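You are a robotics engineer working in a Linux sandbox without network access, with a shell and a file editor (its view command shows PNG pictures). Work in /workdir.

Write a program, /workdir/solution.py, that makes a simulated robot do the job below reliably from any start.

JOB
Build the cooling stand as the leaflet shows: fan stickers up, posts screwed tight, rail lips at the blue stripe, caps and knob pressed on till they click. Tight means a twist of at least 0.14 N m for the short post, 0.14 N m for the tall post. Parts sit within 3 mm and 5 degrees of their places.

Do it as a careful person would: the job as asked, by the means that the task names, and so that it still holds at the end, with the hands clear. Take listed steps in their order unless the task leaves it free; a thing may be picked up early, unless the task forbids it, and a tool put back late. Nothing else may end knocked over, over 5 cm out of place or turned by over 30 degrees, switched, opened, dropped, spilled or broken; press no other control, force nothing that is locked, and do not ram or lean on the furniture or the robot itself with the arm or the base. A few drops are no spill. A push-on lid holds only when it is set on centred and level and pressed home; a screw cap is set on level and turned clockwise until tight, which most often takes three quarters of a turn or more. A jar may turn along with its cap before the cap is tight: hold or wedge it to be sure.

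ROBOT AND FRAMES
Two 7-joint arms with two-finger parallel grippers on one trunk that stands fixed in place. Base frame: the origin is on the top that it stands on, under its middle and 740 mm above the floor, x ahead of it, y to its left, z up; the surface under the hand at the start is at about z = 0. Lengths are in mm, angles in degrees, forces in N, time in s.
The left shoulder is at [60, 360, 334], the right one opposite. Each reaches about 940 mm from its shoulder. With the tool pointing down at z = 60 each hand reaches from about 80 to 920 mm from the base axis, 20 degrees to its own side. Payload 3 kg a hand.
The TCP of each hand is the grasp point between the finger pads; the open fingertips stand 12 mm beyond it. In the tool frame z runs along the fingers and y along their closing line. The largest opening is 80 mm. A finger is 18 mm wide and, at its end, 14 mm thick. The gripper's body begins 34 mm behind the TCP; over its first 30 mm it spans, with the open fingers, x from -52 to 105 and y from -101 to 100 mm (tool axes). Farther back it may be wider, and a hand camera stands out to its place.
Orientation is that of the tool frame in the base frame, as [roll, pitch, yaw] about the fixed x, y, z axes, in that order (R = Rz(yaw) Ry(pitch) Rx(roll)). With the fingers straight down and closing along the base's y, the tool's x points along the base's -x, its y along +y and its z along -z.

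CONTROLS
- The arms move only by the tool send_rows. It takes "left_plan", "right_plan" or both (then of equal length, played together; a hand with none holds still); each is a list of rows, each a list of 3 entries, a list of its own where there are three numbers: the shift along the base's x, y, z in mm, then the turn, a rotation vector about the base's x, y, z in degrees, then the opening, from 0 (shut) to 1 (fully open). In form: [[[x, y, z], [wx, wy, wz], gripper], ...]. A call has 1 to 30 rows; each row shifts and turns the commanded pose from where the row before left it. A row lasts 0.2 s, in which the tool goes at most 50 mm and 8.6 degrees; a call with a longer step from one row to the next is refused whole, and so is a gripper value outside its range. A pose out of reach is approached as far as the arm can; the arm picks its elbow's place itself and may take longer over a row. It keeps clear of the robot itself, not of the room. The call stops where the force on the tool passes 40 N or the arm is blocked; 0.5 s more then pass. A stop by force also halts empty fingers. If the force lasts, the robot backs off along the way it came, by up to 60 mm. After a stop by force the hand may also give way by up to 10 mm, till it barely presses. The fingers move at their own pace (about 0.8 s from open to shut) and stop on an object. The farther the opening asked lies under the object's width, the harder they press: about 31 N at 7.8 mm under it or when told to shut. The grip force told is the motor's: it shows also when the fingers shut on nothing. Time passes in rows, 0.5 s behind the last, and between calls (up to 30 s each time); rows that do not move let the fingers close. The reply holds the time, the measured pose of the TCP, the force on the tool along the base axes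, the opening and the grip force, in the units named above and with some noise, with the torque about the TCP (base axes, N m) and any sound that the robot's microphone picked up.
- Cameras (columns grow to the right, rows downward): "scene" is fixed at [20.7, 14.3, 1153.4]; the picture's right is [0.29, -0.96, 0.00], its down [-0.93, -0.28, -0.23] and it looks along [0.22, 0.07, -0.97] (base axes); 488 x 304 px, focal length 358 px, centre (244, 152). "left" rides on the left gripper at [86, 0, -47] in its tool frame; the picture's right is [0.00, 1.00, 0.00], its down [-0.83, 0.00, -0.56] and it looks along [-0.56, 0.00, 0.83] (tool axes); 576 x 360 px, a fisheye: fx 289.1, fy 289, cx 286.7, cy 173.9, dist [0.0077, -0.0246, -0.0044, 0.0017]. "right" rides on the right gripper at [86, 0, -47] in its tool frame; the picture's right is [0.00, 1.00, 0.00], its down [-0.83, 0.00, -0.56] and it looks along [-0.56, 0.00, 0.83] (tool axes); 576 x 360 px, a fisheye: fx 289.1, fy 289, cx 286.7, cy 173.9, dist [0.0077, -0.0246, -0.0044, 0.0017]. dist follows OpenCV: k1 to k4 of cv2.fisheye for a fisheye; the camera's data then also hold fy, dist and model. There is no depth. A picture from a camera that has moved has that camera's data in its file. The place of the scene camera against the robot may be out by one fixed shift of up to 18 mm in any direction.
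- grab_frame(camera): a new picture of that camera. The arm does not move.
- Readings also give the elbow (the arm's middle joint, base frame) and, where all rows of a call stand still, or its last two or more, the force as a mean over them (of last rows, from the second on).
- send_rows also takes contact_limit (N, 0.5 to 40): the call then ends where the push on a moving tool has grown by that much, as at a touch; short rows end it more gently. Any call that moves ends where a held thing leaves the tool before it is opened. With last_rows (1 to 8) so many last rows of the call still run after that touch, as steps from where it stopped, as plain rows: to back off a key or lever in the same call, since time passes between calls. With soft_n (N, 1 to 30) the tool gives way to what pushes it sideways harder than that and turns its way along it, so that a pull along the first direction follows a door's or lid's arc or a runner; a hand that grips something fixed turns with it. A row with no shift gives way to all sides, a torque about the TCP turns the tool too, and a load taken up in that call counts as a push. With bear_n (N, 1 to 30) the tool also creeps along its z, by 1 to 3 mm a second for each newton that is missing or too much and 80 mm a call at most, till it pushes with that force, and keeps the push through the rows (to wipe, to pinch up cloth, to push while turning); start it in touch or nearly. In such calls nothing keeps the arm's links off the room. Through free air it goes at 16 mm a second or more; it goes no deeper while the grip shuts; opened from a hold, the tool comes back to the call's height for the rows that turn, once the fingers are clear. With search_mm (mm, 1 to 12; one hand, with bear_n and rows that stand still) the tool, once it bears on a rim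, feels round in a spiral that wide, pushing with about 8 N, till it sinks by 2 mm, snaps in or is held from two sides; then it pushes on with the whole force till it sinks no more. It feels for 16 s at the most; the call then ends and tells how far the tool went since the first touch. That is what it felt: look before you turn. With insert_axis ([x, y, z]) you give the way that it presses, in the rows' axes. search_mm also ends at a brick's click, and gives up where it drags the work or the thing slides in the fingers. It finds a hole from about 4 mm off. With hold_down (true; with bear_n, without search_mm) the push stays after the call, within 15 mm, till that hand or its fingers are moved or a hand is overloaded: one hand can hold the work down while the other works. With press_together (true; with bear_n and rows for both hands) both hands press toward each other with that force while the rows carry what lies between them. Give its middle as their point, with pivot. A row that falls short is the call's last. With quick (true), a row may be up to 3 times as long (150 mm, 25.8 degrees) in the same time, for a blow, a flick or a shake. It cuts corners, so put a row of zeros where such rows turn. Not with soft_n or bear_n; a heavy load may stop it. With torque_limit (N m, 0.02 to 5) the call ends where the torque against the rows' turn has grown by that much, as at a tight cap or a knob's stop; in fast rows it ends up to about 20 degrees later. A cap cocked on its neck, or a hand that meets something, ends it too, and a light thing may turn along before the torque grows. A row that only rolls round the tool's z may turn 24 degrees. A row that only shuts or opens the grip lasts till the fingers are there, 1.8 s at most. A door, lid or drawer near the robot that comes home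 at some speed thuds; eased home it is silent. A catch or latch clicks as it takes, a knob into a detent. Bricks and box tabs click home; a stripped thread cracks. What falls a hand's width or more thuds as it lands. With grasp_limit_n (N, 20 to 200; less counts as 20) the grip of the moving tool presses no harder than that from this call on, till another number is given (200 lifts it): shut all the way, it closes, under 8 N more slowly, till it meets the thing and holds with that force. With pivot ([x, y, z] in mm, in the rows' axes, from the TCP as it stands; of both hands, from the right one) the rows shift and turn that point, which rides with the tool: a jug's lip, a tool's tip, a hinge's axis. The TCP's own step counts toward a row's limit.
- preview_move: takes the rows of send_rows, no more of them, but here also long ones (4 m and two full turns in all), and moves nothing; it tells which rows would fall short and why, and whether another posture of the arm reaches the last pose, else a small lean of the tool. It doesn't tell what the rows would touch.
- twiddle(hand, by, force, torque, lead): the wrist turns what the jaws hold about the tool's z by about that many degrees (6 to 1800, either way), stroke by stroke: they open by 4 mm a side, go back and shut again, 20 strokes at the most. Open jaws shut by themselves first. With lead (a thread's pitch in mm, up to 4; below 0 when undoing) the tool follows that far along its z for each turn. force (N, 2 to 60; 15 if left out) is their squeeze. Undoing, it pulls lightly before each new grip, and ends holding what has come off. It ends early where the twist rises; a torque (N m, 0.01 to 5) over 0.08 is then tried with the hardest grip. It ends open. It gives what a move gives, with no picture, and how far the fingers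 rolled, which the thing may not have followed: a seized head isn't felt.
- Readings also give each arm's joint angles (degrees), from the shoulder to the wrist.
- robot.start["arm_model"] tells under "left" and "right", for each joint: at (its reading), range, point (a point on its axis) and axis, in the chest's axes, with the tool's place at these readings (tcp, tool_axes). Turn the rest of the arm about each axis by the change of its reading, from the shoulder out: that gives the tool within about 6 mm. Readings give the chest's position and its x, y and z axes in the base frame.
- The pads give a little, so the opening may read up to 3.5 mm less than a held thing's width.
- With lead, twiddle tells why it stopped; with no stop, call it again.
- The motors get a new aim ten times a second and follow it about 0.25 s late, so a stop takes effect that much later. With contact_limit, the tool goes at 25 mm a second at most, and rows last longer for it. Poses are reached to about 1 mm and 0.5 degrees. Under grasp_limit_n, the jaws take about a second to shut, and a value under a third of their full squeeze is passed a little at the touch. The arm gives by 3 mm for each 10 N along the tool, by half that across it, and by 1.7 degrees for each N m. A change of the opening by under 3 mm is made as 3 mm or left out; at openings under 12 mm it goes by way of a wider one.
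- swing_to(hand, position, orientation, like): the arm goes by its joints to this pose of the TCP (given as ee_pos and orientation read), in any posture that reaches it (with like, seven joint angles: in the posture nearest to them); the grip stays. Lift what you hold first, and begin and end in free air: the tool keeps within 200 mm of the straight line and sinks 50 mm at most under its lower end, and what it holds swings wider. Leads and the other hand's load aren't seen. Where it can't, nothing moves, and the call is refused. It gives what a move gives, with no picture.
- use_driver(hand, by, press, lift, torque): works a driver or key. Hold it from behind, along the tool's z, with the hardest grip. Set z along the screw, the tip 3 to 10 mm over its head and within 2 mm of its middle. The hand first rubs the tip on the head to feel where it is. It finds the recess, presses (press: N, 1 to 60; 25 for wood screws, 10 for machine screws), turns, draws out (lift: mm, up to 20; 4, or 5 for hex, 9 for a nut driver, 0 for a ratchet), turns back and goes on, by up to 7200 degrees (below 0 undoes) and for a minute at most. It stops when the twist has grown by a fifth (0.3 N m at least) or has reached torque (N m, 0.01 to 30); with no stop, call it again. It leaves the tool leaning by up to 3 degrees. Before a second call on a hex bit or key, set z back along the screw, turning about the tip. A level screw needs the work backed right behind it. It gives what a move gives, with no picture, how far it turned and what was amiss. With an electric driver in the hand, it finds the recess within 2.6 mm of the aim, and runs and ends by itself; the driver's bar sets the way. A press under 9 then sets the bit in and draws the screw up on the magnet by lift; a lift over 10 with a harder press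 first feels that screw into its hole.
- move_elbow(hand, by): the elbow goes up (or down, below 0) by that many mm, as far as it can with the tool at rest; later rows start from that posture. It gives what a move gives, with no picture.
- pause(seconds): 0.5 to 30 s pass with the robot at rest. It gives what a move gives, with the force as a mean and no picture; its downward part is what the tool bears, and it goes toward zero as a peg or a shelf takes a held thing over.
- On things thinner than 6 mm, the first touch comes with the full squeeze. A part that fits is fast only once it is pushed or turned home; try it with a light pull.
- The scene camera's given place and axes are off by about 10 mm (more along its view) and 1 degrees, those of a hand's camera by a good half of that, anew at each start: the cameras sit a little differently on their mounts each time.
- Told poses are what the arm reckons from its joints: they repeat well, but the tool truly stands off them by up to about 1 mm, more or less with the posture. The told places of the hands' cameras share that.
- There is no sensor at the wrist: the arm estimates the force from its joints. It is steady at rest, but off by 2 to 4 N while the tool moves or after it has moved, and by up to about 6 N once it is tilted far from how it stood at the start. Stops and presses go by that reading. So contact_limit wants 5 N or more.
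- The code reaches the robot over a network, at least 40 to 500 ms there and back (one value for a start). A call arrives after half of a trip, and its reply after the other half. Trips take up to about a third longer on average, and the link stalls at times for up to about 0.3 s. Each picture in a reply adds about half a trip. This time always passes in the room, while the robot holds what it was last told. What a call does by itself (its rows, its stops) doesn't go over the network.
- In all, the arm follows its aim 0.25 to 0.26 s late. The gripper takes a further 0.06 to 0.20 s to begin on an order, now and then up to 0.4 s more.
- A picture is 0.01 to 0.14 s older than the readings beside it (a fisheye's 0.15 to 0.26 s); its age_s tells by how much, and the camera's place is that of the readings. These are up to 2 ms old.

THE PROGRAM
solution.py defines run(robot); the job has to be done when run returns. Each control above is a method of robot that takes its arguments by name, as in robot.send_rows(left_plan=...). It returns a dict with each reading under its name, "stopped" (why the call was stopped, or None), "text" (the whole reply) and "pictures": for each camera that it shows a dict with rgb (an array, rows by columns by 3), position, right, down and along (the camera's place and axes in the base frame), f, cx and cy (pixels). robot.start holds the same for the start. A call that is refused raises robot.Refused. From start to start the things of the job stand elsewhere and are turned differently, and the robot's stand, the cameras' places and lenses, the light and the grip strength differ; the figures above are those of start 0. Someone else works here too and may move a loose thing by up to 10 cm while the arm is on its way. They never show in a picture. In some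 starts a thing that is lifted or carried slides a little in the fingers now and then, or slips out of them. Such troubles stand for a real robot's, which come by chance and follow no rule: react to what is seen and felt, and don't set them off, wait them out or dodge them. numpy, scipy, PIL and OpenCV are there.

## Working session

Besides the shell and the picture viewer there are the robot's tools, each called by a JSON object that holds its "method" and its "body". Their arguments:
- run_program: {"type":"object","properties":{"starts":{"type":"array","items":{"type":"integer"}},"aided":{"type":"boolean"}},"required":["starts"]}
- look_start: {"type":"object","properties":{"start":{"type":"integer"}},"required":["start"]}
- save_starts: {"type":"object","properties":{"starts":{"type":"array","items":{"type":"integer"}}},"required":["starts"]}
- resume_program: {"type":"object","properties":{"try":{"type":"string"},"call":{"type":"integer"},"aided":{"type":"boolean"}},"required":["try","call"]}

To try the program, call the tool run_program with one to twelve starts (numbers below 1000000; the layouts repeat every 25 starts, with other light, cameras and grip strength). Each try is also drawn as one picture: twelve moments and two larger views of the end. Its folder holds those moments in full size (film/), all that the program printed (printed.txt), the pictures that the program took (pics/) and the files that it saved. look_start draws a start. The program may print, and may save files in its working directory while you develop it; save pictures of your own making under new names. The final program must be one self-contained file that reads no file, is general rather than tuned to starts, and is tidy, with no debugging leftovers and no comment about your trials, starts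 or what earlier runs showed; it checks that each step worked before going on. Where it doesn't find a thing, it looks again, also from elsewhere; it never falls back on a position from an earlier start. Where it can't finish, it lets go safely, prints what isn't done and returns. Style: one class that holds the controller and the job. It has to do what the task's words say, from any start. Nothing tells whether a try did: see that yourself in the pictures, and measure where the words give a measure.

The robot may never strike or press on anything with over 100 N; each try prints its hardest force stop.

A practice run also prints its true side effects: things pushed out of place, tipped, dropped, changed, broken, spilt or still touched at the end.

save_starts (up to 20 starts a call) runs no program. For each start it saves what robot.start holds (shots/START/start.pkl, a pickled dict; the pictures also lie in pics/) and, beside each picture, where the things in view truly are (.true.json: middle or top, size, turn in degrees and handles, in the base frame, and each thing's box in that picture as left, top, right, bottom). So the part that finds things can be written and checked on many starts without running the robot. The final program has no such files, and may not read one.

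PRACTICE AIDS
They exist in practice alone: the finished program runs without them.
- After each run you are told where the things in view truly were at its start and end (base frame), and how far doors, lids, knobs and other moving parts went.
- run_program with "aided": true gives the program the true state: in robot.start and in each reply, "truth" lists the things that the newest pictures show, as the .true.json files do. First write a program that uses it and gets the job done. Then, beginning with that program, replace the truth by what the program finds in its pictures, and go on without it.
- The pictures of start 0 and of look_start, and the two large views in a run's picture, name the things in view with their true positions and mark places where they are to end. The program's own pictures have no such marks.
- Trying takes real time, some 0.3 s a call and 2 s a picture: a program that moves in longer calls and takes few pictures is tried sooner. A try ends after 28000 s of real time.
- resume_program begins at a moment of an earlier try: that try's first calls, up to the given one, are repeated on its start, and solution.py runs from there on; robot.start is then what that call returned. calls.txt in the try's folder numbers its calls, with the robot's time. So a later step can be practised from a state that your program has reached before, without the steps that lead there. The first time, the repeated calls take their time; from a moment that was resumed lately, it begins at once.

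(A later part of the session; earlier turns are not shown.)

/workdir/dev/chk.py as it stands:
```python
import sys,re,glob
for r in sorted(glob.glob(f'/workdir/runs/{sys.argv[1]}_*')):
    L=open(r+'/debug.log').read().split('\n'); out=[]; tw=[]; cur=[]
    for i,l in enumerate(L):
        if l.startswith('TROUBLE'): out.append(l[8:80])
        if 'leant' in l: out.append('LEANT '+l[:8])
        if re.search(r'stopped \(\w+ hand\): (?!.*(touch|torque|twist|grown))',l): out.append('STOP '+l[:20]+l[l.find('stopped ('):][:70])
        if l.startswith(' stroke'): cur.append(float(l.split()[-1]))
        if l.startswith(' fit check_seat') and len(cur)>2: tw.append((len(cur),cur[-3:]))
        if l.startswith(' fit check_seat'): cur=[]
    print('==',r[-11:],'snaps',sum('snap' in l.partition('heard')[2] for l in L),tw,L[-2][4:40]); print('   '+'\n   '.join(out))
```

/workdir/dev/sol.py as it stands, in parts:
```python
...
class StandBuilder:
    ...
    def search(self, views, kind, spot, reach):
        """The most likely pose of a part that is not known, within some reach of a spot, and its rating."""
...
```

{"method": "run_program", "body": {"starts": [123,72,68,53,57,61,69,70]}}

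```text
start 123: the program ran to its end; ended at 2376 s after 1308 calls; force stops 0; side effects: none; picture: runs/034_start123/film.png
truly, at the start (base frame, mm): cooler plate middle [227.0, 131.0, 27.0], turned 176.0 degrees; small fan middle [187.0, 312.0, 8.0], turned -30.0 degrees; fan guard middle [360.0, 370.0, 16.0], turned -90.0 degrees; small fan middle [286.0, 293.0, 8.0], turned -173.0 degrees; fan guard middle [357.0, 448.0, 16.0], turned -87.0 degrees; small fan middle [129.0, 494.0, 8.0], turned 0.0 degrees; fan guard middle [360.0, 540.0, 16.0], turned -90.0 degrees; lipped rail middle [421.0, 446.0, 14.0], turned -90.0 degrees; plain rail middle [534.0, -171.0, 7.0], turned -82.0 degrees; pin cap middle [279.0, 0.0, 7.0], turned -132.0 degrees; pin cap middle [365.0, -167.0, 7.0], turned -51.0 degrees; short post middle [385.0, -44.0, 26.0], turned -108.0 degrees; short post middle [295.0, -90.0, 13.0], turned -22.0 degrees; tall post middle [290.0, -218.0, 13.0], turned -158.0 degrees; tall post middle [384.0, -249.0, 13.0], turned -136.0 degrees; speed knob middle [258.0, -35.0, 8.0], turned -167.0 degrees
truly, at the end (base frame, mm): cooler plate middle [223.0, 132.0, 27.0], turned 176.0 degrees; small fan middle [224.0, 133.0, 32.0], turned -4.0 degrees; fan guard middle [298.0, 127.0, 43.0], turned -94.0 degrees; small fan middle [297.0, 127.0, 32.0], turned 176.0 degrees; fan guard middle [224.0, 132.0, 43.0], turned -94.0 degrees; small fan middle [148.0, 138.0, 32.0], turned 86.0 degrees; fan guard middle [149.0, 137.0, 43.0], turned -94.0 degrees; lipped rail middle [227.0, 205.0, 80.0], turned 176.0 degrees; plain rail middle [219.0, 60.0, 97.0], turned -4.0 degrees; pin cap middle [319.0, 146.0, 54.0], turned -136.0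 degrees; pin cap middle [127.0, 119.0, 54.0], turned -108.0 degrees; pin cap middle [244.0, 151.0, 54.0], turned -10.0 degrees; pin cap middle [276.0, 108.0, 54.0], turned 85.0 degrees; pin cap middle [202.0, 114.0, 54.0], turned 124.0 degrees; pin cap middle [169.0, 156.0, 54.0], turned -173.0 degrees; short post middle [356.0, 195.0, 50.0], turned -79.0 degrees
The stand is built.

start 72: the program ran to its end; ended at 2174 s after 1250 calls; force stops 0; side effects: none; picture: runs/034_start72/film.png
truly, at the start (base frame, mm): cooler plate middle [294.0, 94.0, 27.0], turned -96.0 degrees; small fan middle [205.0, 312.0, 8.0], turned 128.0 degrees; fan guard middle [360.0, 320.0, 16.0], turned -90.0 degrees; small fan middle [294.0, 342.0, 8.0], turned -91.0 degrees; fan guard middle [360.0, 405.0, 16.0], turned -90.0 degrees; small fan middle [289.0, 483.0, 8.0], turned 9.0 degrees; fan guard middle [363.0, 479.0, 16.0], turned -87.0 degrees; lipped rail middle [427.0, 417.0, 14.0], turned -89.0 degrees; plain rail middle [450.0, -240.0, 7.0], turned -86.0 degrees; pin cap middle [254.0, -94.0, 7.0], turned -143.0 degrees; pin cap middle [284.0, -145.0, 7.0], turned -172.0 degrees; pin cap middle [281.0, -208.0, 7.0], turned 20.0 degrees; pin cap middle [258.0, -260.0, 7.0], turned -90.0 degrees; short post middle [375.0, -116.0, 13.0], turned 175.0 degrees; short post middle [357.0, -177.0, 13.0], turned 112.0 degrees; tall post middle [342.0, -261.0, 13.0], turned -50.0 degrees
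truly, at the end (base frame, mm): cooler plate middle [292.0, 93.0, 27.0], turned -95.0 degrees; small fan middle [286.0, 19.0, 32.0], turned -5.0 degrees; fan guard middle [298.0, 167.0, 43.0], turned -95.0 degrees; small fan middle [298.0, 168.0, 32.0], turned -95.0 degrees; fan guard middle [292.0, 93.0, 43.0], turned -95.0 degrees; small fan middle [292.0, 93.0, 32.0], turned 85.0 degrees; fan guard middle [286.0, 19.0, 43.0], turned 175.0 degrees; lipped rail middle [221.0, 100.0, 80.0], turned -95.0 degrees; plain rail middle [364.0, 87.0, 97.0], turned -95.0 degrees; pin cap middle [280.0, 189.0, 54.0], turned -133.0 degrees; pin cap middle [274.0, 115.0, 54.0], turned 105.0 degrees; pin cap middle [316.0, 146.0, 54.0], turned -147.0 degrees; pin cap middle [310.0, 71.0, 54.0], turned 45.0 degrees; pin cap middle [303.0, -3.0, 54.0], turned -140.0 degrees; pin cap middle [267.0, 40.0, 54.0], turned -65.0 degrees; short post middle [231.0, 227.0, 50.0], turned 169.0 degrees
The stand is built.

start 68: the program ran to its end; ended at 1891 s after 1047 calls; force stops 0; side effects: none; picture: runs/034_start68/film.png
truly, at the start (base frame, mm): cooler plate middle [300.0, 0.0, 27.0], turned -90.0 degrees; small fan middle [274.0, 221.0, 8.0], turned -132.0 degrees; fan guard middle [360.0, 220.0, 16.0], turned -90.0 degrees; small fan middle [273.0, 311.0, 8.0], turned 29.0 degrees; fan guard middle [360.0, 305.0, 16.0], turned -90.0 degrees; small fan middle [280.0, 420.0, 8.0], turned 155.0 degrees; fan guard middle [360.0, 390.0, 16.0], turned -90.0 degrees; lipped rail middle [462.0, 282.0, 14.0], turned -92.0 degrees; plain rail middle [456.0, -322.0, 7.0], turned -89.0 degrees; pin cap middle [207.0, -180.0, 7.0], turned -160.0 degrees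; pin cap middle [369.0, -182.0, 7.0], turned 179.0 degrees; pin cap middle [216.0, -320.0, 7.0], turned -116.0 degrees; pin cap middle [362.0, -336.0, 7.0], turned -71.0 degrees; pin cap middle [364.0, -393.0, 7.0], turned 176.0 degrees; pin cap middle [400.0, -396.0, 7.0], turned 36.0 degrees; short post middle [299.0, -209.0, 13.0], turned -111.0 degrees
truly, at the end (base frame, mm): cooler plate middle [298.0, 1.0, 27.0], turned -90.0 degrees; small fan middle [298.0, 76.0, 32.0], turned -180.0 degrees; fan guard middle [298.0, 76.0, 43.0], turned -90.0 degrees; small fan middle [298.0, 1.0, 32.0], turned 0.0 degrees; fan guard middle [298.0, 1.0, 43.0], turned -90.0 degrees; small fan middle [299.0, -73.0, 32.0], turned -180.0 degrees; fan guard middle [298.0, -74.0, 43.0], turned 180.0 degrees; lipped rail middle [227.0, 2.0, 80.0], turned -90.0 degrees; plain rail middle [370.0, 2.0, 97.0], turned -90.0 degrees; pin cap middle [278.0, 96.0, 54.0], turned -144.0 degrees; pin cap middle [318.0, 56.0, 54.0], turned -167.0 degrees; pin cap middle [278.0, 21.0, 54.0], turned -71.0 degrees; pin cap middle [318.0, -19.0, 54.0], turned -55.0 degrees; pin cap middle [278.0, -54.0, 54.0], turned -64.0 degrees; pin cap middle [318.0, -94.0, 54.0], turned 81.0 degrees; short post middle [226.0, 129.0, 50.0], turned 25.0 degrees
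The stand is built.

start 53: the program ran to its end; ended at 2392 s after 1324 calls; force stops 0; side effects: none; picture: runs/034_start53/film.png
truly, at the start (base frame, mm): cooler plate middle [297.0, 13.0, 27.0], turned -86.0 degrees; small fan middle [111.0, 140.0, 8.0], turned -91.0 degrees; fan guard middle [360.0, 220.0, 16.0], turned -90.0 degrees; small fan middle [239.0, 269.0, 8.0], turned -4.0 degrees; fan guard middle [362.0, 316.0, 16.0], turned -91.0 degrees; small fan middle [270.0, 449.0, 8.0], turned -28.0 degrees; fan guard middle [360.0, 390.0, 16.0], turned -90.0 degrees; lipped rail middle [467.0, 330.0, 14.0], turned -93.0 degrees; plain rail middle [475.0, -251.0, 7.0], turned -88.0 degrees; pin cap middle [330.0, -252.0, 7.0], turned 115.0 degrees; short post middle [270.0, -201.0, 13.0], turned -36.0 degrees; short post middle [312.0, -333.0, 13.0], turned -127.0 degrees; tall post middle [249.0, -396.0, 13.0], turned 89.0 degrees; tall post middle [368.0, -450.0, 13.0], turned -95.0 degrees; speed knob middle [421.0, -174.0, 8.0], turned 28.0 degrees; leaflet middle [637.0, 6.0, 133.0], turned -88.0 degrees
truly, at the end (base frame, mm): cooler plate middle [295.0, 13.0, 27.0], turned -88.0 degrees; small fan middle [292.0, 88.0, 32.0], turned -88.0 degrees; fan guard middle [292.0, 88.0, 43.0], turned -88.0 degrees; small fan middle [295.0, 13.0, 32.0], turned 2.0 degrees; fan guard middle [295.0, 13.0, 43.0], turned -88.0 degrees; small fan middle [298.0, -62.0, 32.0], turned 2.0 degrees; fan guard middle [298.0, -62.0, 43.0], turned -178.0 degrees; lipped rail middle [223.0, 9.0, 80.0], turned -88.0 degrees; plain rail middle [366.0, 16.0, 97.0], turned -88.0 degrees; pin cap middle [274.0, 32.0, 54.0], turned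 88.0 degrees; pin cap middle [272.0, 107.0, 54.0], turned -48.0 degrees; pin cap middle [316.0, -7.0, 54.0], turned -151.0 degrees; pin cap middle [313.0, 68.0, 54.0], turned 130.0 degrees; pin cap middle [277.0, -43.0, 54.0], turned 55.0 degrees; pin cap middle [319.0, -82.0, 54.0], turned -107.0 degrees; short post middle [218.0, 138.0, 50.0], turned -94.0 degrees
The stand is built.

start 57: the program ran to its end; ended at 2377 s after 1260 calls; force stops 0; side effects: none; picture: runs/034_start57/film.png
truly, at the start (base frame, mm): cooler plate middle [300.0, 150.0, 27.0], turned -90.0 degrees; small fan middle [181.0, 388.0, 8.0], turned -161.0 degrees; fan guard middle [354.0, 357.0, 16.0], turned -90.0 degrees; small fan middle [217.0, 510.0, 8.0], turned 13.0 degrees; fan guard middle [359.0, 450.0, 16.0], turned -86.0 degrees; small fan middle [125.0, 527.0, 8.0], turned -8.0 degrees; fan guard middle [357.0, 535.0, 16.0], turned -92.0 degrees; lipped rail middle [462.0, 464.0, 14.0], turned -86.0 degrees; plain rail middle [447.0, -186.0, 7.0], turned -94.0 degrees; pin cap middle [347.0, -47.0, 7.0], turned -63.0 degrees; pin cap middle [226.0, -85.0, 7.0], turned -174.0 degrees; pin cap middle [227.0, -212.0, 7.0], turned 166.0 degrees; pin cap middle [226.0, -127.0, 7.0], turned -27.0 degrees; short post middle [364.0, -102.0, 13.0], turned 141.0 degrees; short post middle [382.0, -197.0, 13.0], turned -56.0 degrees; tall post middle [301.0, -227.0, 13.0], turned -174.0 degrees
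truly, at the end (base frame, mm): cooler plate middle [297.0, 150.0, 27.0], turned -90.0 degrees; small fan middle [297.0, 75.0, 32.0], turned 0.0 degrees; fan guard middle [298.0, 225.0, 43.0], turned -91.0 degrees; small fan middle [298.0, 224.0, 32.0], turned -90.0 degrees; fan guard middle [297.0, 150.0, 43.0], turned 180.0 degrees; small fan middle [298.0, 149.0, 32.0], turned 180.0 degrees; fan guard middle [296.0, 75.0, 43.0], turned 179.0 degrees; lipped rail middle [225.0, 151.0, 80.0], turned -90.0 degrees; plain rail middle [370.0, 150.0, 97.0], turned -90.0 degrees; pin cap middle [278.0, 245.0, 54.0], turned -47.0 degrees; pin cap middle [317.0, 205.0, 54.0], turned -48.0 degrees; pin cap middle [277.0, 170.0, 54.0], turned -160.0 degrees; pin cap middle [277.0, 95.0, 54.0], turned -164.0 degrees; pin cap middle [317.0, 130.0, 54.0], turned 3.0 degrees; pin cap middle [317.0, 55.0, 54.0], turned 13.0 degrees; short post middle [226.0, 278.0, 50.0], turned -71.0 degrees
The stand is built.

start 61: the program ran to its end; ended at 2517 s after 1291 calls; force stops 0; side effects: none; picture: runs/034_start61/film.png
truly, at the start (base frame, mm): cooler plate middle [308.0, -146.0, 27.0], turned -93.0 degrees; small fan middle [75.0, -76.0, 8.0], turned -75.0 degrees; fan guard middle [360.0, 70.0, 16.0], turned -90.0 degrees; small fan middle [94.0, 114.0, 8.0], turned 163.0 degrees; fan guard middle [365.0, 170.0, 16.0], turned -89.0 degrees; small fan middle [168.0, 270.0, 8.0], turned 161.0 degrees; fan guard middle [360.0, 240.0, 16.0], turned -90.0 degrees; lipped rail middle [466.0, 183.0, 14.0], turned -90.0 degrees; plain rail middle [439.0, -477.0, 7.0], turned -95.0 degrees; pin cap middle [150.0, -301.0, 7.0], turned -143.0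 degrees; pin cap middle [364.0, -361.0, 7.0], turned -115.0 degrees; pin cap middle [289.0, -405.0, 7.0], turned -21.0 degrees; pin cap middle [361.0, -406.0, 7.0], turned -54.0 degrees; pin cap middle [212.0, -506.0, 7.0], turned -41.0 degrees; pin cap middle [353.0, -645.0, 7.0], turned -11.0 degrees; short post middle [302.0, -356.0, 26.0], turned -113.0 degrees
truly, at the end (base frame, mm): cooler plate middle [306.0, -145.0, 27.0], turned -93.0 degrees; small fan middle [306.0, -145.0, 32.0], turned 177.0 degrees; fan guard middle [310.0, -71.0, 43.0], turned -93.0 degrees; small fan middle [310.0, -71.0, 32.0], turned 87.0 degrees; fan guard middle [306.0, -146.0, 43.0], turned -93.0 degrees; small fan middle [302.0, -220.0, 32.0], turned -3.0 degrees; fan guard middle [303.0, -221.0, 43.0], turned -93.0 degrees; lipped rail middle [234.0, -141.0, 80.0], turned -93.0 degrees; plain rail middle [377.0, -148.0, 97.0], turned -93.0 degrees; pin cap middle [321.0, -241.0, 54.0], turned -83.0 degrees; pin cap middle [291.0, -49.0, 54.0], turned -102.0 degrees; pin cap middle [287.0, -124.0, 54.0], turned -113.0 degrees; pin cap middle [329.0, -91.0, 54.0], turned -27.0 degrees; pin cap middle [325.0, -166.0, 54.0], turned -28.0 degrees; pin cap middle [283.0, -199.0, 54.0], turned -74.0 degrees; short post middle [240.0, -14.0, 50.0], turned -99.0 degrees
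The stand is built.

start 69: the program ran to its end; ended at 2300 s after 1189 calls; force stops 0; side effects: none; picture: runs/034_start69/film.png
truly, at the start (base frame, mm): cooler plate middle [247.0, 88.0, 27.0], turned -17.0 degrees; small fan middle [230.0, 291.0, 8.0], turned 161.0 degrees; fan guard middle [360.0, 270.0, 16.0], turned -90.0 degrees; small fan middle [282.0, 417.0, 8.0], turned -52.0 degrees; fan guard middle [360.0, 355.0, 16.0], turned -90.0 degrees; small fan middle [167.0, 504.0, 8.0], turned 24.0 degrees; fan guard middle [360.0, 440.0, 16.0], turned -90.0 degrees; lipped rail middle [495.0, 442.0, 14.0], turned 88.0 degrees; plain rail middle [454.0, -297.0, 7.0], turned -92.0 degrees; pin cap middle [349.0, -111.0, 7.0], turned 16.0 degrees; pin cap middle [197.0, -169.0, 7.0], turned 176.0 degrees; pin cap middle [188.0, -238.0, 7.0], turned 21.0 degrees; pin cap middle [196.0, -274.0, 7.0], turned -136.0 degrees; short post middle [374.0, -179.0, 26.0], turned -103.0 degrees; short post middle [314.0, -235.0, 13.0], turned 113.0 degrees; tall post middle [381.0, -331.0, 13.0], turned 119.0 degrees
truly, at the end (base frame, mm): cooler plate middle [244.0, 90.0, 27.0], turned -18.0 degrees; small fan middle [173.0, 113.0, 32.0], turned 162.0 degrees; fan guard middle [173.0, 113.0, 43.0], turned -107.0 degrees; small fan middle [244.0, 90.0, 32.0], turned -17.0 degrees; fan guard middle [244.0, 90.0, 43.0], turned -107.0 degrees; small fan middle [316.0, 68.0, 32.0], turned 72.0 degrees; fan guard middle [316.0, 67.0, 43.0], turned -107.0 degrees; lipped rail middle [222.0, 22.0, 80.0], turned -17.0 degrees; plain rail middle [267.0, 159.0, 97.0], turned -17.0 degrees; pin cap middle [198.0, 126.0, 54.0], turned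 59.0 degrees; pin cap middle [219.0, 77.0, 54.0], turned -172.0 degrees; pin cap middle [148.0, 100.0, 54.0], turned -158.0 degrees; pin cap middle [269.0, 103.0, 54.0], turned 63.0 degrees; pin cap middle [291.0, 55.0, 54.0], turned -95.0 degrees; pin cap middle [341.0, 81.0, 54.0], turned -35.0 degrees; short post middle [100.0, 60.0, 50.0], turned -58.0 degrees
The stand is built.

start 70: the program ran to its end; ended at 3452 s after 1610 calls; force stops 0; side effects: none; picture: runs/034_start70/film.png
truly, at the start (base frame, mm): cooler plate middle [292.0, -39.0, 27.0], turned 2.0 degrees; small fan middle [183.0, 187.0, 8.0], turned 13.0 degrees; fan guard middle [360.0, 220.0, 16.0], turned -90.0 degrees; small fan middle [211.0, 294.0, 8.0], turned -112.0 degrees; fan guard middle [359.0, 286.0, 16.0], turned -91.0 degrees; small fan middle [188.0, 387.0, 8.0], turned -132.0 degrees; fan guard middle [362.0, 377.0, 16.0], turned -91.0 degrees; lipped rail middle [437.0, 293.0, 14.0], turned -92.0 degrees; plain rail middle [404.0, -359.0, 7.0], turned 89.0 degrees; pin cap middle [293.0, -245.0, 7.0], turned 174.0 degrees; pin cap middle [311.0, -276.0, 7.0], turned -26.0 degrees; pin cap middle [302.0, -202.0, 7.0], turned -142.0 degrees; pin cap middle [308.0, -166.0, 7.0], turned -42.0 degrees; pin cap middle [200.0, -432.0, 7.0], turned 143.0 degrees; short post middle [351.0, -222.0, 26.0], turned -105.0 degrees; short post middle [251.0, -330.0, 13.0], turned 169.0 degrees
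truly, at the end (base frame, mm): cooler plate middle [288.0, -40.0, 27.0], turned 3.0 degrees; small fan middle [214.0, -44.0, 32.0], turned 3.0 degrees; fan guard middle [214.0, -44.0, 43.0], turned -87.0 degrees; small fan middle [289.0, -40.0, 32.0], turned -177.0 degrees; fan guard middle [288.0, -40.0, 43.0], turned -87.0 degrees; small fan middle [363.0, -37.0, 32.0], turned 93.0 degrees; fan guard middle [363.0, -36.0, 43.0], turned -88.0 degrees; lipped rail middle [293.0, -113.0, 80.0], turned 3.0 degrees; plain rail middle [285.0, 31.0, 97.0], turned -177.0 degrees; pin cap middle [269.0, -61.0, 54.0], turned 177.0 degrees; pin cap middle [307.0, -19.0, 54.0], turned -8.0 degrees; pin cap middle [232.0, -23.0, 54.0], turned -139.0 degrees; pin cap middle [195.0, -65.0, 54.0], turned -54.0 degrees; pin cap middle [382.0, -16.0, 54.0], turned 41.0 degrees; pin cap middle [344.0, -58.0, 54.0], turned -83.0 degrees; short post middle [164.0, -119.0, 50.0], turned -113.0 degrees
The stand is built.
```

```bash
cd /workdir; python dev/chk.py 034
```

```text
== 34_start123 snaps 7 [(15, [0.24, 0.17, 0.17]), (25, [0.15, 0.35, 0.27]), (15, [0.23, 0.17, 0.23]), (19, [0.2, 0.22, 0.15])] 2375.7 3810s real 414s cpu 1308 call
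   #153 v29 the fan is no longer where it was
== 034_start53 snaps 7 [(14, [0.25, 0.2, 0.21]), (14, [0.22, 0.16, 0.25]), (14, [0.24, 0.22, 0.17]), (17, [0.2, 0.24, 0.24])] 2392.2 3494s real 459s cpu 1324 call
   
== 034_start57 snaps 7 [(20, [0.2, 0.19, 0.18]), (14, [0.17, 0.22, 0.22]), (15, [0.26, 0.24, 0.2]), (14, [0.24, 0.22, 0.2])] 2376.6 3597s real 407s cpu 1260 call
   
== 034_start61 snaps 7 [(14, [0.16, 0.34, 0.23]), (18, [0.32, 0.24, 0.17]), (14, [0.21, 0.25, 0.17]), (14, [0.45, 0.53, 0.24])] 2517.3 3739s real 408s cpu 1291 call
   #70 v18 the fan is no longer where it was
== 034_start68 snaps 7 [(14, [0.21, 0.25, 0.26]), (15, [0.37, 0.19, 0.25]), (14, [0.27, 0.26, 0.26]), (15, [0.33, 0.48, 0.21])] 1890.9 3155s real 222s cpu 1047 call
   
== 034_start69 snaps 7 [(18, [0.45, 0.24, 0.34]), (16, [0.35, 0.15, 0.41]), (19, [0.44, 0.53, 0.38]), (16, [0.23, 0.17, 0.23])] 2300.1 3444s real 384s cpu 1189 call
   
== 034_start70 snaps 7 [(20, [0.18, 0.17, 0.21]), (14, [0.21, 0.26, 0.25]), (14, [0.2, 0.2, 0.22]), (14, [0.37, 0.21, 0.26])] 3451.3 4323s real 616s cpu 1610 call
   #125 v23 the right hand cannot come down
   STOP   #1181 swing_to hanstopped (right hand): the held thing left the tool; the commanded pose
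   #1181 v142 the tall post slipped out of the right hand
   STOP   #1295 swing_to hanstopped (left hand): the held thing left the tool; the commanded pose 
   #1295 v164 the tall post slipped out of the left hand
   #1411 v189 the tall post slipped out of the left hand
== 034_start72 snaps 7 [(14, [0.17, 0.24, 0.19]), (16, [0.24, 0.21, 0.23]), (14, [0.26, 0.25, 0.2]), (17, [0.24, 0.23, 0.21])] 2173.8 3282s real 319s cpu 1250 call
   STOP   #256 swing_to handstopped (left hand): the held thing left the tool; the commanded pose 
   #256 v40 the guard slipped out of the left hand
   #550 v75 the right hand cannot come down
   #567 v75 the right hand cannot come down
   #1161 v123 the lipped rail slipped out of the left hand
```

View /workdir/runs/034_start70/film.png

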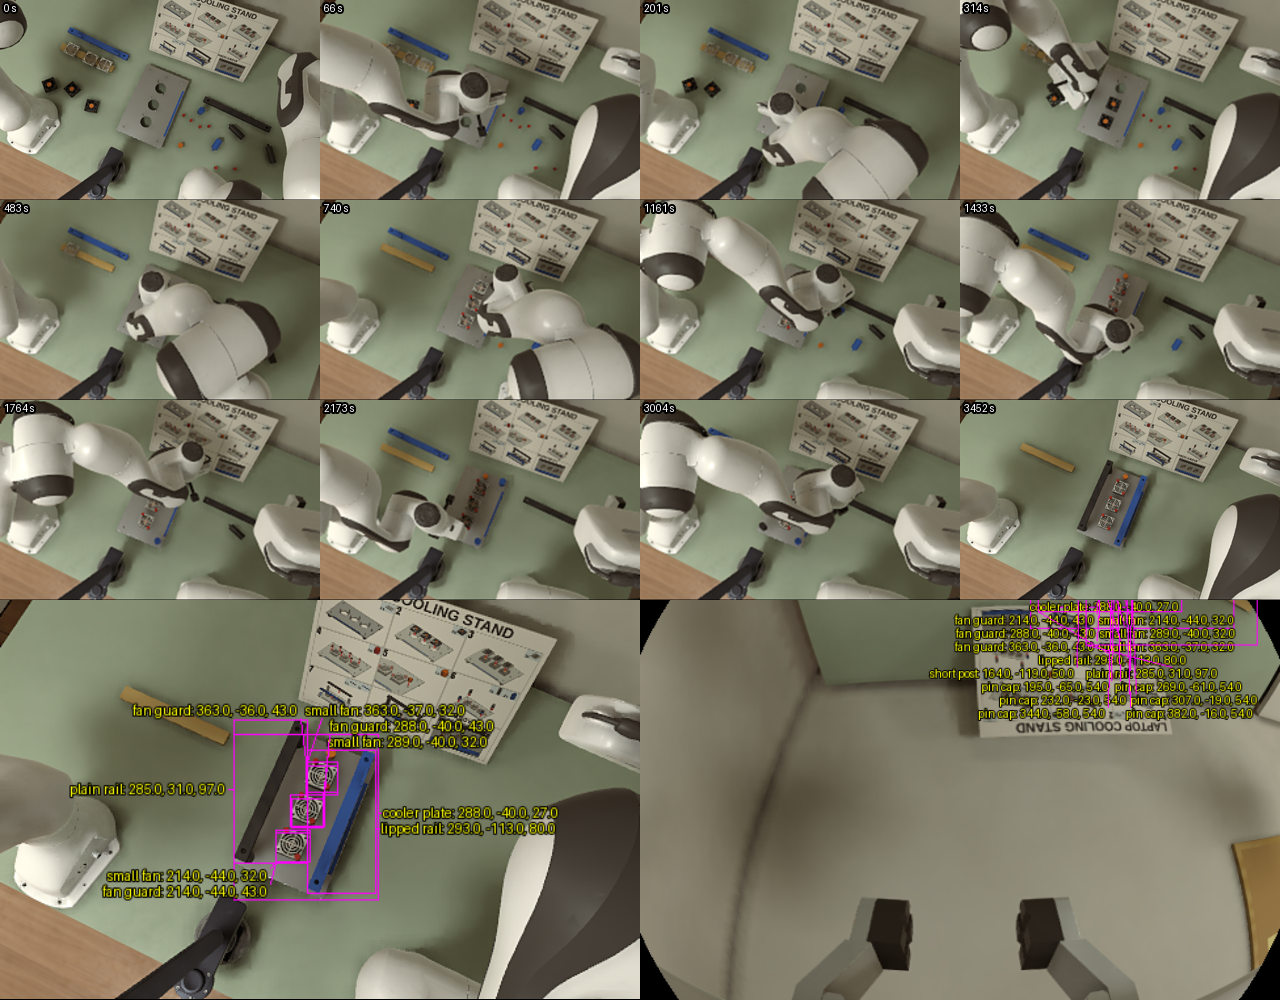

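```bash
cd /workdir && cat > dev/t64.py <<'E'
import sys,re,glob,numpy as np
rows=[]
for r in sorted(glob.glob(f'/workdir/runs/03[234]_*')):
    L=open(r+'/debug.log').read().split('\n'); cur=[]; yaw0=None; total=0; hist=[]
    last=None
    for l in L:
        m=re.search(r'-> t\S+ \[([^\]]*)\] \[([^\]]*)\] F.* T(\S+) w(\S+) g(\S+)',l)
        if m:
            yaw=float(m[2].split(',')[2]); g=float(m[5])
            if 'torque' in l: start=last; grip=g
            last=yaw
        if l.startswith(' stroke'):
            total+=-((last-start+180)%360-180); cur.append((round(total),float(l.split()[-1])))
        if l.startswith(' fit check_seat') and len(cur)>2:
            z=float(re.search(r'x\[(.*?)\]',l)[1].split()[2])
            tw=[t for _,t in cur]; rows.append((cur[-3][0],r[-12:],cur[-1][0],len(cur),round(np.mean(tw[1:-3]),2),max(tw[1:-3]),tw[-3:],z,grip))
            cur=[];total=0
rows.sort()
print(len(rows))
for x in rows[:14]+rows[-6:]: print(x)
print(np.percentile([x[0] for x in rows],[0,10,50,90,100]),np.percentile([x[2] for x in rows],[0,10,50,90,100]),np.percentile([x[-1] for x in rows],[0,10,50,90,100]),np.percentile([x[4] for x in rows],[0,10,50,90,100]))
E
python dev/t64.py
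```

```text
92
(1296, '/033_start98', 1316, 13, np.float64(-0.0), 0.09, [0.17, 0.29, 0.24], 1.0, 29.7)
(1400, '/032_start34', 1446, 16, np.float64(0.02), 0.17, [0.21, 0.24, 0.37], 0.2, 28.0)
(1426, '034_start123', 1448, 26, np.float64(0.02), 0.17, [0.15, 0.35, 0.27], 0.1, 44.9)
(1428, '/034_start57', 1446, 15, np.float64(-0.02), 0.04, [0.17, 0.22, 0.22], 0.5, 42.3)
(1430, '/033_start42', 1451, 16, np.float64(0.02), 0.16, [0.18, 0.41, 0.36], 0.7, 32.9)
(1431, '/033_start39', 1451, 15, np.float64(0.0), 0.03, [0.16, 0.25, 0.21], -0.2, 24.4)
(1431, '/033_start43', 1449, 15, np.float64(-0.01), 0.03, [0.22, 0.25, 0.34], 0.4, 30.2)
(1431, '/033_start47', 1451, 16, np.float64(-0.02), 0.05, [0.19, 0.23, 0.35], 0.5, 27.6)
(1431, '/033_start98', 1448, 15, np.float64(-0.01), 0.04, [0.18, 0.23, 0.22], 0.6, 30.5)
(1431, '/033_start98', 1452, 15, np.float64(0.01), 0.06, [0.21, 0.24, 0.36], 0.7, 30.0)
(1431, '/034_start61', 1447, 15, np.float64(-0.01), 0.13, [0.21, 0.25, 0.17], 0.6, 30.7)
(1432, '/032_start34', 1452, 17, np.float64(-0.0), 0.1, [0.16, 0.29, 0.24], 0.3, 27.7)
(1432, '/032_start37', 1455, 17, np.float64(-0.03), 0.06, [0.18, 0.38, 0.24], -0.1, 25.2)
(1432, '/033_start42', 1446, 28, np.float64(-0.01), 0.08, [0.18, 0.2, 0.2], -0.6, 32.8)
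(1455, '/033_start43', 1466, 15, np.float64(-0.06), 0.01, [0.42, 0.4, 0.51], -0.1, 30.0)
(1457, '/032_start34', 1476, 15, np.float64(-0.01), 0.03, [0.37, 0.24, 0.2], 0.6, 28.0)
(1457, '034_start123', 1470, 20, np.float64(0.02), 0.24, [0.2, 0.22, 0.15], 0.5, 45.3)
(1486, '/032_start29', 1530, 52, np.float64(-0.03), 0.13, [0.35, 0.36, 0.25], 0.2, 29.8)
(1488, '/032_start37', 1500, 103, np.float64(-0.0), 0.29, [0.34, 0.19, 0.32], 0.4, 26.0)
(1499, '/034_start70', 1513, 21, np.float64(0.05), 0.2, [0.18, 0.17, 0.21], 0.6, 39.8)
[1296.  1431.  1441.  1450.9 1499. ] [1316.  1448.1 1454.5 1472.7 1530. ] [23.4  24.91 30.2  43.9  45.3 ] [-0.06 -0.02 -0.01  0.02  0.05]
```

```bash
cd /workdir && cat runs/0*/debug.log | grep -o "heard: [^|]*" | sort | uniq -c; cat runs/03[234]*/debug.log | grep "^ stroke" | awk '{print $4}' | sort -n | tail -8 | paste -sd' '; grep -B3 "stroke .* twist 0.53" runs/034_start69/debug.log | cut -c1-260;  grep -B3 "stroke .* twist 0.2[0-9]" runs/034_start123/debug.log | head -12| cut -c1-260
```

```text
    338 heard: snap
     14 heard: snap 
     33 heard: thud
0.47 0.48 0.49 0.51 0.53 0.53 0.54 0.55
  #962 send_rows right_=(13, [-0.0, 0.2, -0.0], [-0.0, -0.0, -90.0], 0.0) torque=0.25 -> t1868.9 [146.2, 198.0, 87.1] [-179.9, 0.1, -19.5] F[-1.1, -1.5, -0.3] T-0.31 w23.8 g39.6 q[79, 26, 2, 124, -2, 30, -78] stopped in row 2 (right hand): the torque grew by t
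  #963 send_rows right_=(2, [0.0, 0.0, -0.0], [-0.0, -0.0, -4.0], 0.0) -> t1870.1 [146.1, 198.0, 87.1] [-179.9, 0.0, -22.1] F[0.4, -1.7, 1.6] T0.33 w23.8 g40.3 q[79, 26, 2, 124, -2, 30, -76] 
  #964 send_rows right_=(1, [0.0, 0.0, 0.0], [0.0, 0.0, 0.0], 0.43) -> t1871.3 [146.0, 198.0, 87.0] [-179.9, 0.1, -23.1] F[0.0, -1.1, 1.1] T-0.2 w34.8 g0.0 q[79, 26, 2, 124, -1, 30, -75] 
 stroke 90 twist 0.53
  #681 send_rows right_=(17, [0.1, -0.1, -0.0], [-0.0, 0.0, -120.0], 0.0) torque=0.25 -> t1223.2 [359.8, 193.0, 62.9] [-179.9, -0.2, 152.7] F[-0.1, -0.1, 1.7] T-0.49 w23.8 g45.2 q[75, 38, -13, 108, 14, 36, 79] stopped in row 12 (right hand): the torque grew by
  #682 send_rows right_=(2, [-0.0, -0.0, -0.0], [-0.0, 0.0, -4.0], 0.0) -> t1224.2 [359.8, 193.0, 62.9] [-180.0, -0.2, 149.7] F[0.7, -0.6, 2.1] T0.03 w23.8 g44.8 q[75, 38, -14, 108, 15, 36, 82] 
  #683 send_rows right_=(1, [0.0, 0.0, 0.0], [0.0, 0.0, 0.0], 0.43) -> t1225.7 [359.8, 193.1, 62.8] [180.0, -0.2, 149.2] F[0.2, -0.1, 1.6] T-0.21 w34.6 g0.1 q[75, 38, -14, 108, 15, 36, 82] 
 stroke 120 twist 0.24
--
  #882 send_rows right_=(9, [-0.3, 0.2, 0.0], [-0.0, -0.0, -60.0], 0.0) torque=0.25 -> t1570.9 [103.7, 212.0, 62.8] [179.8, 14.9, -34.8] F[-1.3, -0.9, 1.9] T-0.28 w23.8 g44.9 q[54, 33, 28, 126, -3, 19, -65] stopped in row 2 (right hand): the torque grew by the
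  #883 send_rows right_=(2, [-0.0, -0.0, 0.0], [-0.0, -0.0, -4.0], 0.0) -> t1572.0 [103.6, 211.9, 62.8] [179.8, 14.9, -38.2] F[-0.4, 0.9, 1.4] T0.08 w23.8 g44.8 q[56, 33, 27, 126, -2, 17, -62] 
  #884 send_rows right_=(1, [0.0, 0.0, 0.0], [0.0, 0.0, 0.0], 0.43) -> t1573.0 [103.5, 211.9, 62.7] [179.8, 14.9, -38.7] F[-0.5, 0.9, 1.5] T-0.19 w34.6 g0.1 q[56, 32, 27, 127, -2, 17, -61] 
 stroke 60 twist 0.27
--
  #1023 send_rows right_=(1, [0.0, 0.0, 0.0], [0.0, 0.0, 0.0], 0.0) -> t1858.7 [347.7, 54.3, 87.0] [-180.0, -0.3, -124.0] F[1.5, -0.3, 1.0] T-0.13 w23.8 g45.1 q[48, 19, 6, 136, -5, 26, 3] 
  #1024 send_rows right_=(17, [1.5, -3.1, -0.0], [-0.0, -0.0, -120.0], 0.0) torque=0.25 -> t1863.9 [348.1, 50.7, 86.7] [-179.9, -0.1, 116.6] F[-2.5, -2.9, 2.7] T0.07 w23.8 g44.5 q[72, 19, -15, 137, 12, 25, 110] 
```

```bash
cd /workdir && cat > dev/t65.py <<'E'
import sys,re,glob,numpy as np
n=k=0
for r in sorted(glob.glob(f'/workdir/runs/0[23]*_*/debug.log')):
    if int(r.split('/')[3][:3])<27: continue
    cur=[]
    for l in open(r):
        if l.startswith(' stroke'): cur.append(float(l.split()[-1]))
        if l.startswith(' fit check_seat'):
            if len(cur)>4:
                a=np.array(cur[:-3]); n+=len(a); k+=(a>.14).sum()
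                if (a>.14).any(): print(r.split('/')[3],len(cur),[int(100*x) for x in cur][-24:])
            cur=[]
print(n,k)
E
python dev/t65.py
```

```text
027_start28 18 [2, -1, 6, 0, -32, 3, 12, -1, -30, -1, -1, -1, 13, 14, 23, 32, 14, 22]
027_start28 15 [0, -2, 17, -2, -3, -2, 6, 4, 11, -3, 7, 3, 49, 20, 34]
027_start32 17 [-2, 2, 11, 0, -4, 3, 15, -3, 0, -3, 0, 1, 4, -2, 17, 24, 17]
027_start32 21 [0, -1, -2, -2, 0, 0, 1, -3, -1, 0, -11, -23, 1, -4, -3, 14, 25, 14, 21, 17, 35]
027_start45 16 [-3, 2, 7, -5, -1, -11, -3, -3, 0, 0, -2, 21, 43, 14, 21, 39]
028_start27 17 [1, 12, 12, -3, -4, 1, 6, -3, -3, 6, 8, 3, 34, 11, 25, 24, 21]
028_start33 14 [-2, 5, 11, 2, -3, -2, 0, 3, 20, -3, 15, 18, 17, 21]
028_start35 28 [1, -2, -4, 1, -2, -4, -3, -1, -2, -3, -8, 2, 0, -3, 2, 5, -1, -4, 7, 21, 28, 13, 31, 17]
028_start40 18 [3, -1, -2, 6, -2, -3, 0, 5, 7, -1, 1, 8, 4, 20, 12, 25, 24, 24]
028_start46 17 [-2, 9, -1, 0, -6, 0, -2, -2, 4, -3, -1, -12, 23, 13, 45, 25, 20]
028_start73 14 [2, 19, -1, -6, 2, 16, -2, 2, -6, -3, -3, 44, 24, 23]
028_start73 26 [-1, -7, -3, -3, -3, -4, -11, -3, 26, -2, -2, 0, 25, -2, -1, 1, -14, 19, 0, -3, -7, 28, 18, 45]
028_start74 19 [4, -15, 11, 7, -3, 5, 2, -1, 3, 0, 15, -1, 17, 0, -7, -1, 21, 23, 33]
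028_start74 14 [9, 5, -1, 12, 0, 15, 0, -8, 1, -2, -6, 19, 41, 41]
032_start29 17 [-1, 1, 0, -1, -2, -1, 13, -8, 0, -2, 0, 17, 17, 7, 20, 37, 31]
032_start30 14 [17, 9, 11, 1, 1, -1, -1, -3, -4, -18, -1, 23, 46, 18]
032_start34 15 [4, -2, 8, -8, 2, 1, 27, -3, -2, 16, -2, 6, 16, 32, 36]
032_start34 15 [17, 9, 16, 4, -3, 0, -11, 1, -3, 3, -2, -2, 21, 24, 37]
032_start37 102 [12, 1, -2, -9, 1, -5, -3, -3, -3, 1, 4, 9, 3, -6, 15, -16, -5, 4, 18, 28, 14, 34, 19, 32]
032_start37 16 [7, -2, -1, 1, -7, -6, -4, -1, -2, 19, -3, -3, 5, 25, 24, 34]
033_start38 15 [5, 1, -2, -2, -2, 2, -9, -3, -2, -2, 9, 16, 19, 15, 22]
033_start41 17 [2, -7, 0, 1, 0, -3, 17, -10, 9, 1, -1, -2, -1, -1, 35, 23, 23]
033_start42 15 [4, 3, 2, -1, 2, 4, -1, 0, 16, -2, -2, -1, 18, 41, 36]
034_start123 25 [-3, 17, -3, 0, 0, 11, 11, 3, -3, 11, -4, -3, -1, 4, -14, 5, -4, 6, 9, 2, -2, 15, 35, 27]
034_start123 19 [-1, 0, -4, 2, 8, -1, -7, -14, -1, -4, 1, 0, -8, 24, 20, 12, 20, 22, 15]
034_start53 14 [-1, -4, -3, -1, 18, -1, 1, 1, -27, 0, 0, 22, 16, 25]
034_start61 14 [-3, 9, -8, -2, 2, -4, -5, -4, -24, 17, 2, 45, 53, 24]
034_start68 14 [15, -3, -9, -1, -25, -3, 7, 3, -8, -1, -4, 27, 26, 26]
034_start70 20 [-2, 10, 0, 0, 7, 0, 0, 2, 1, 0, 0, 2, -1, 17, 15, 20, 13, 18, 17, 21]
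2016 46
```

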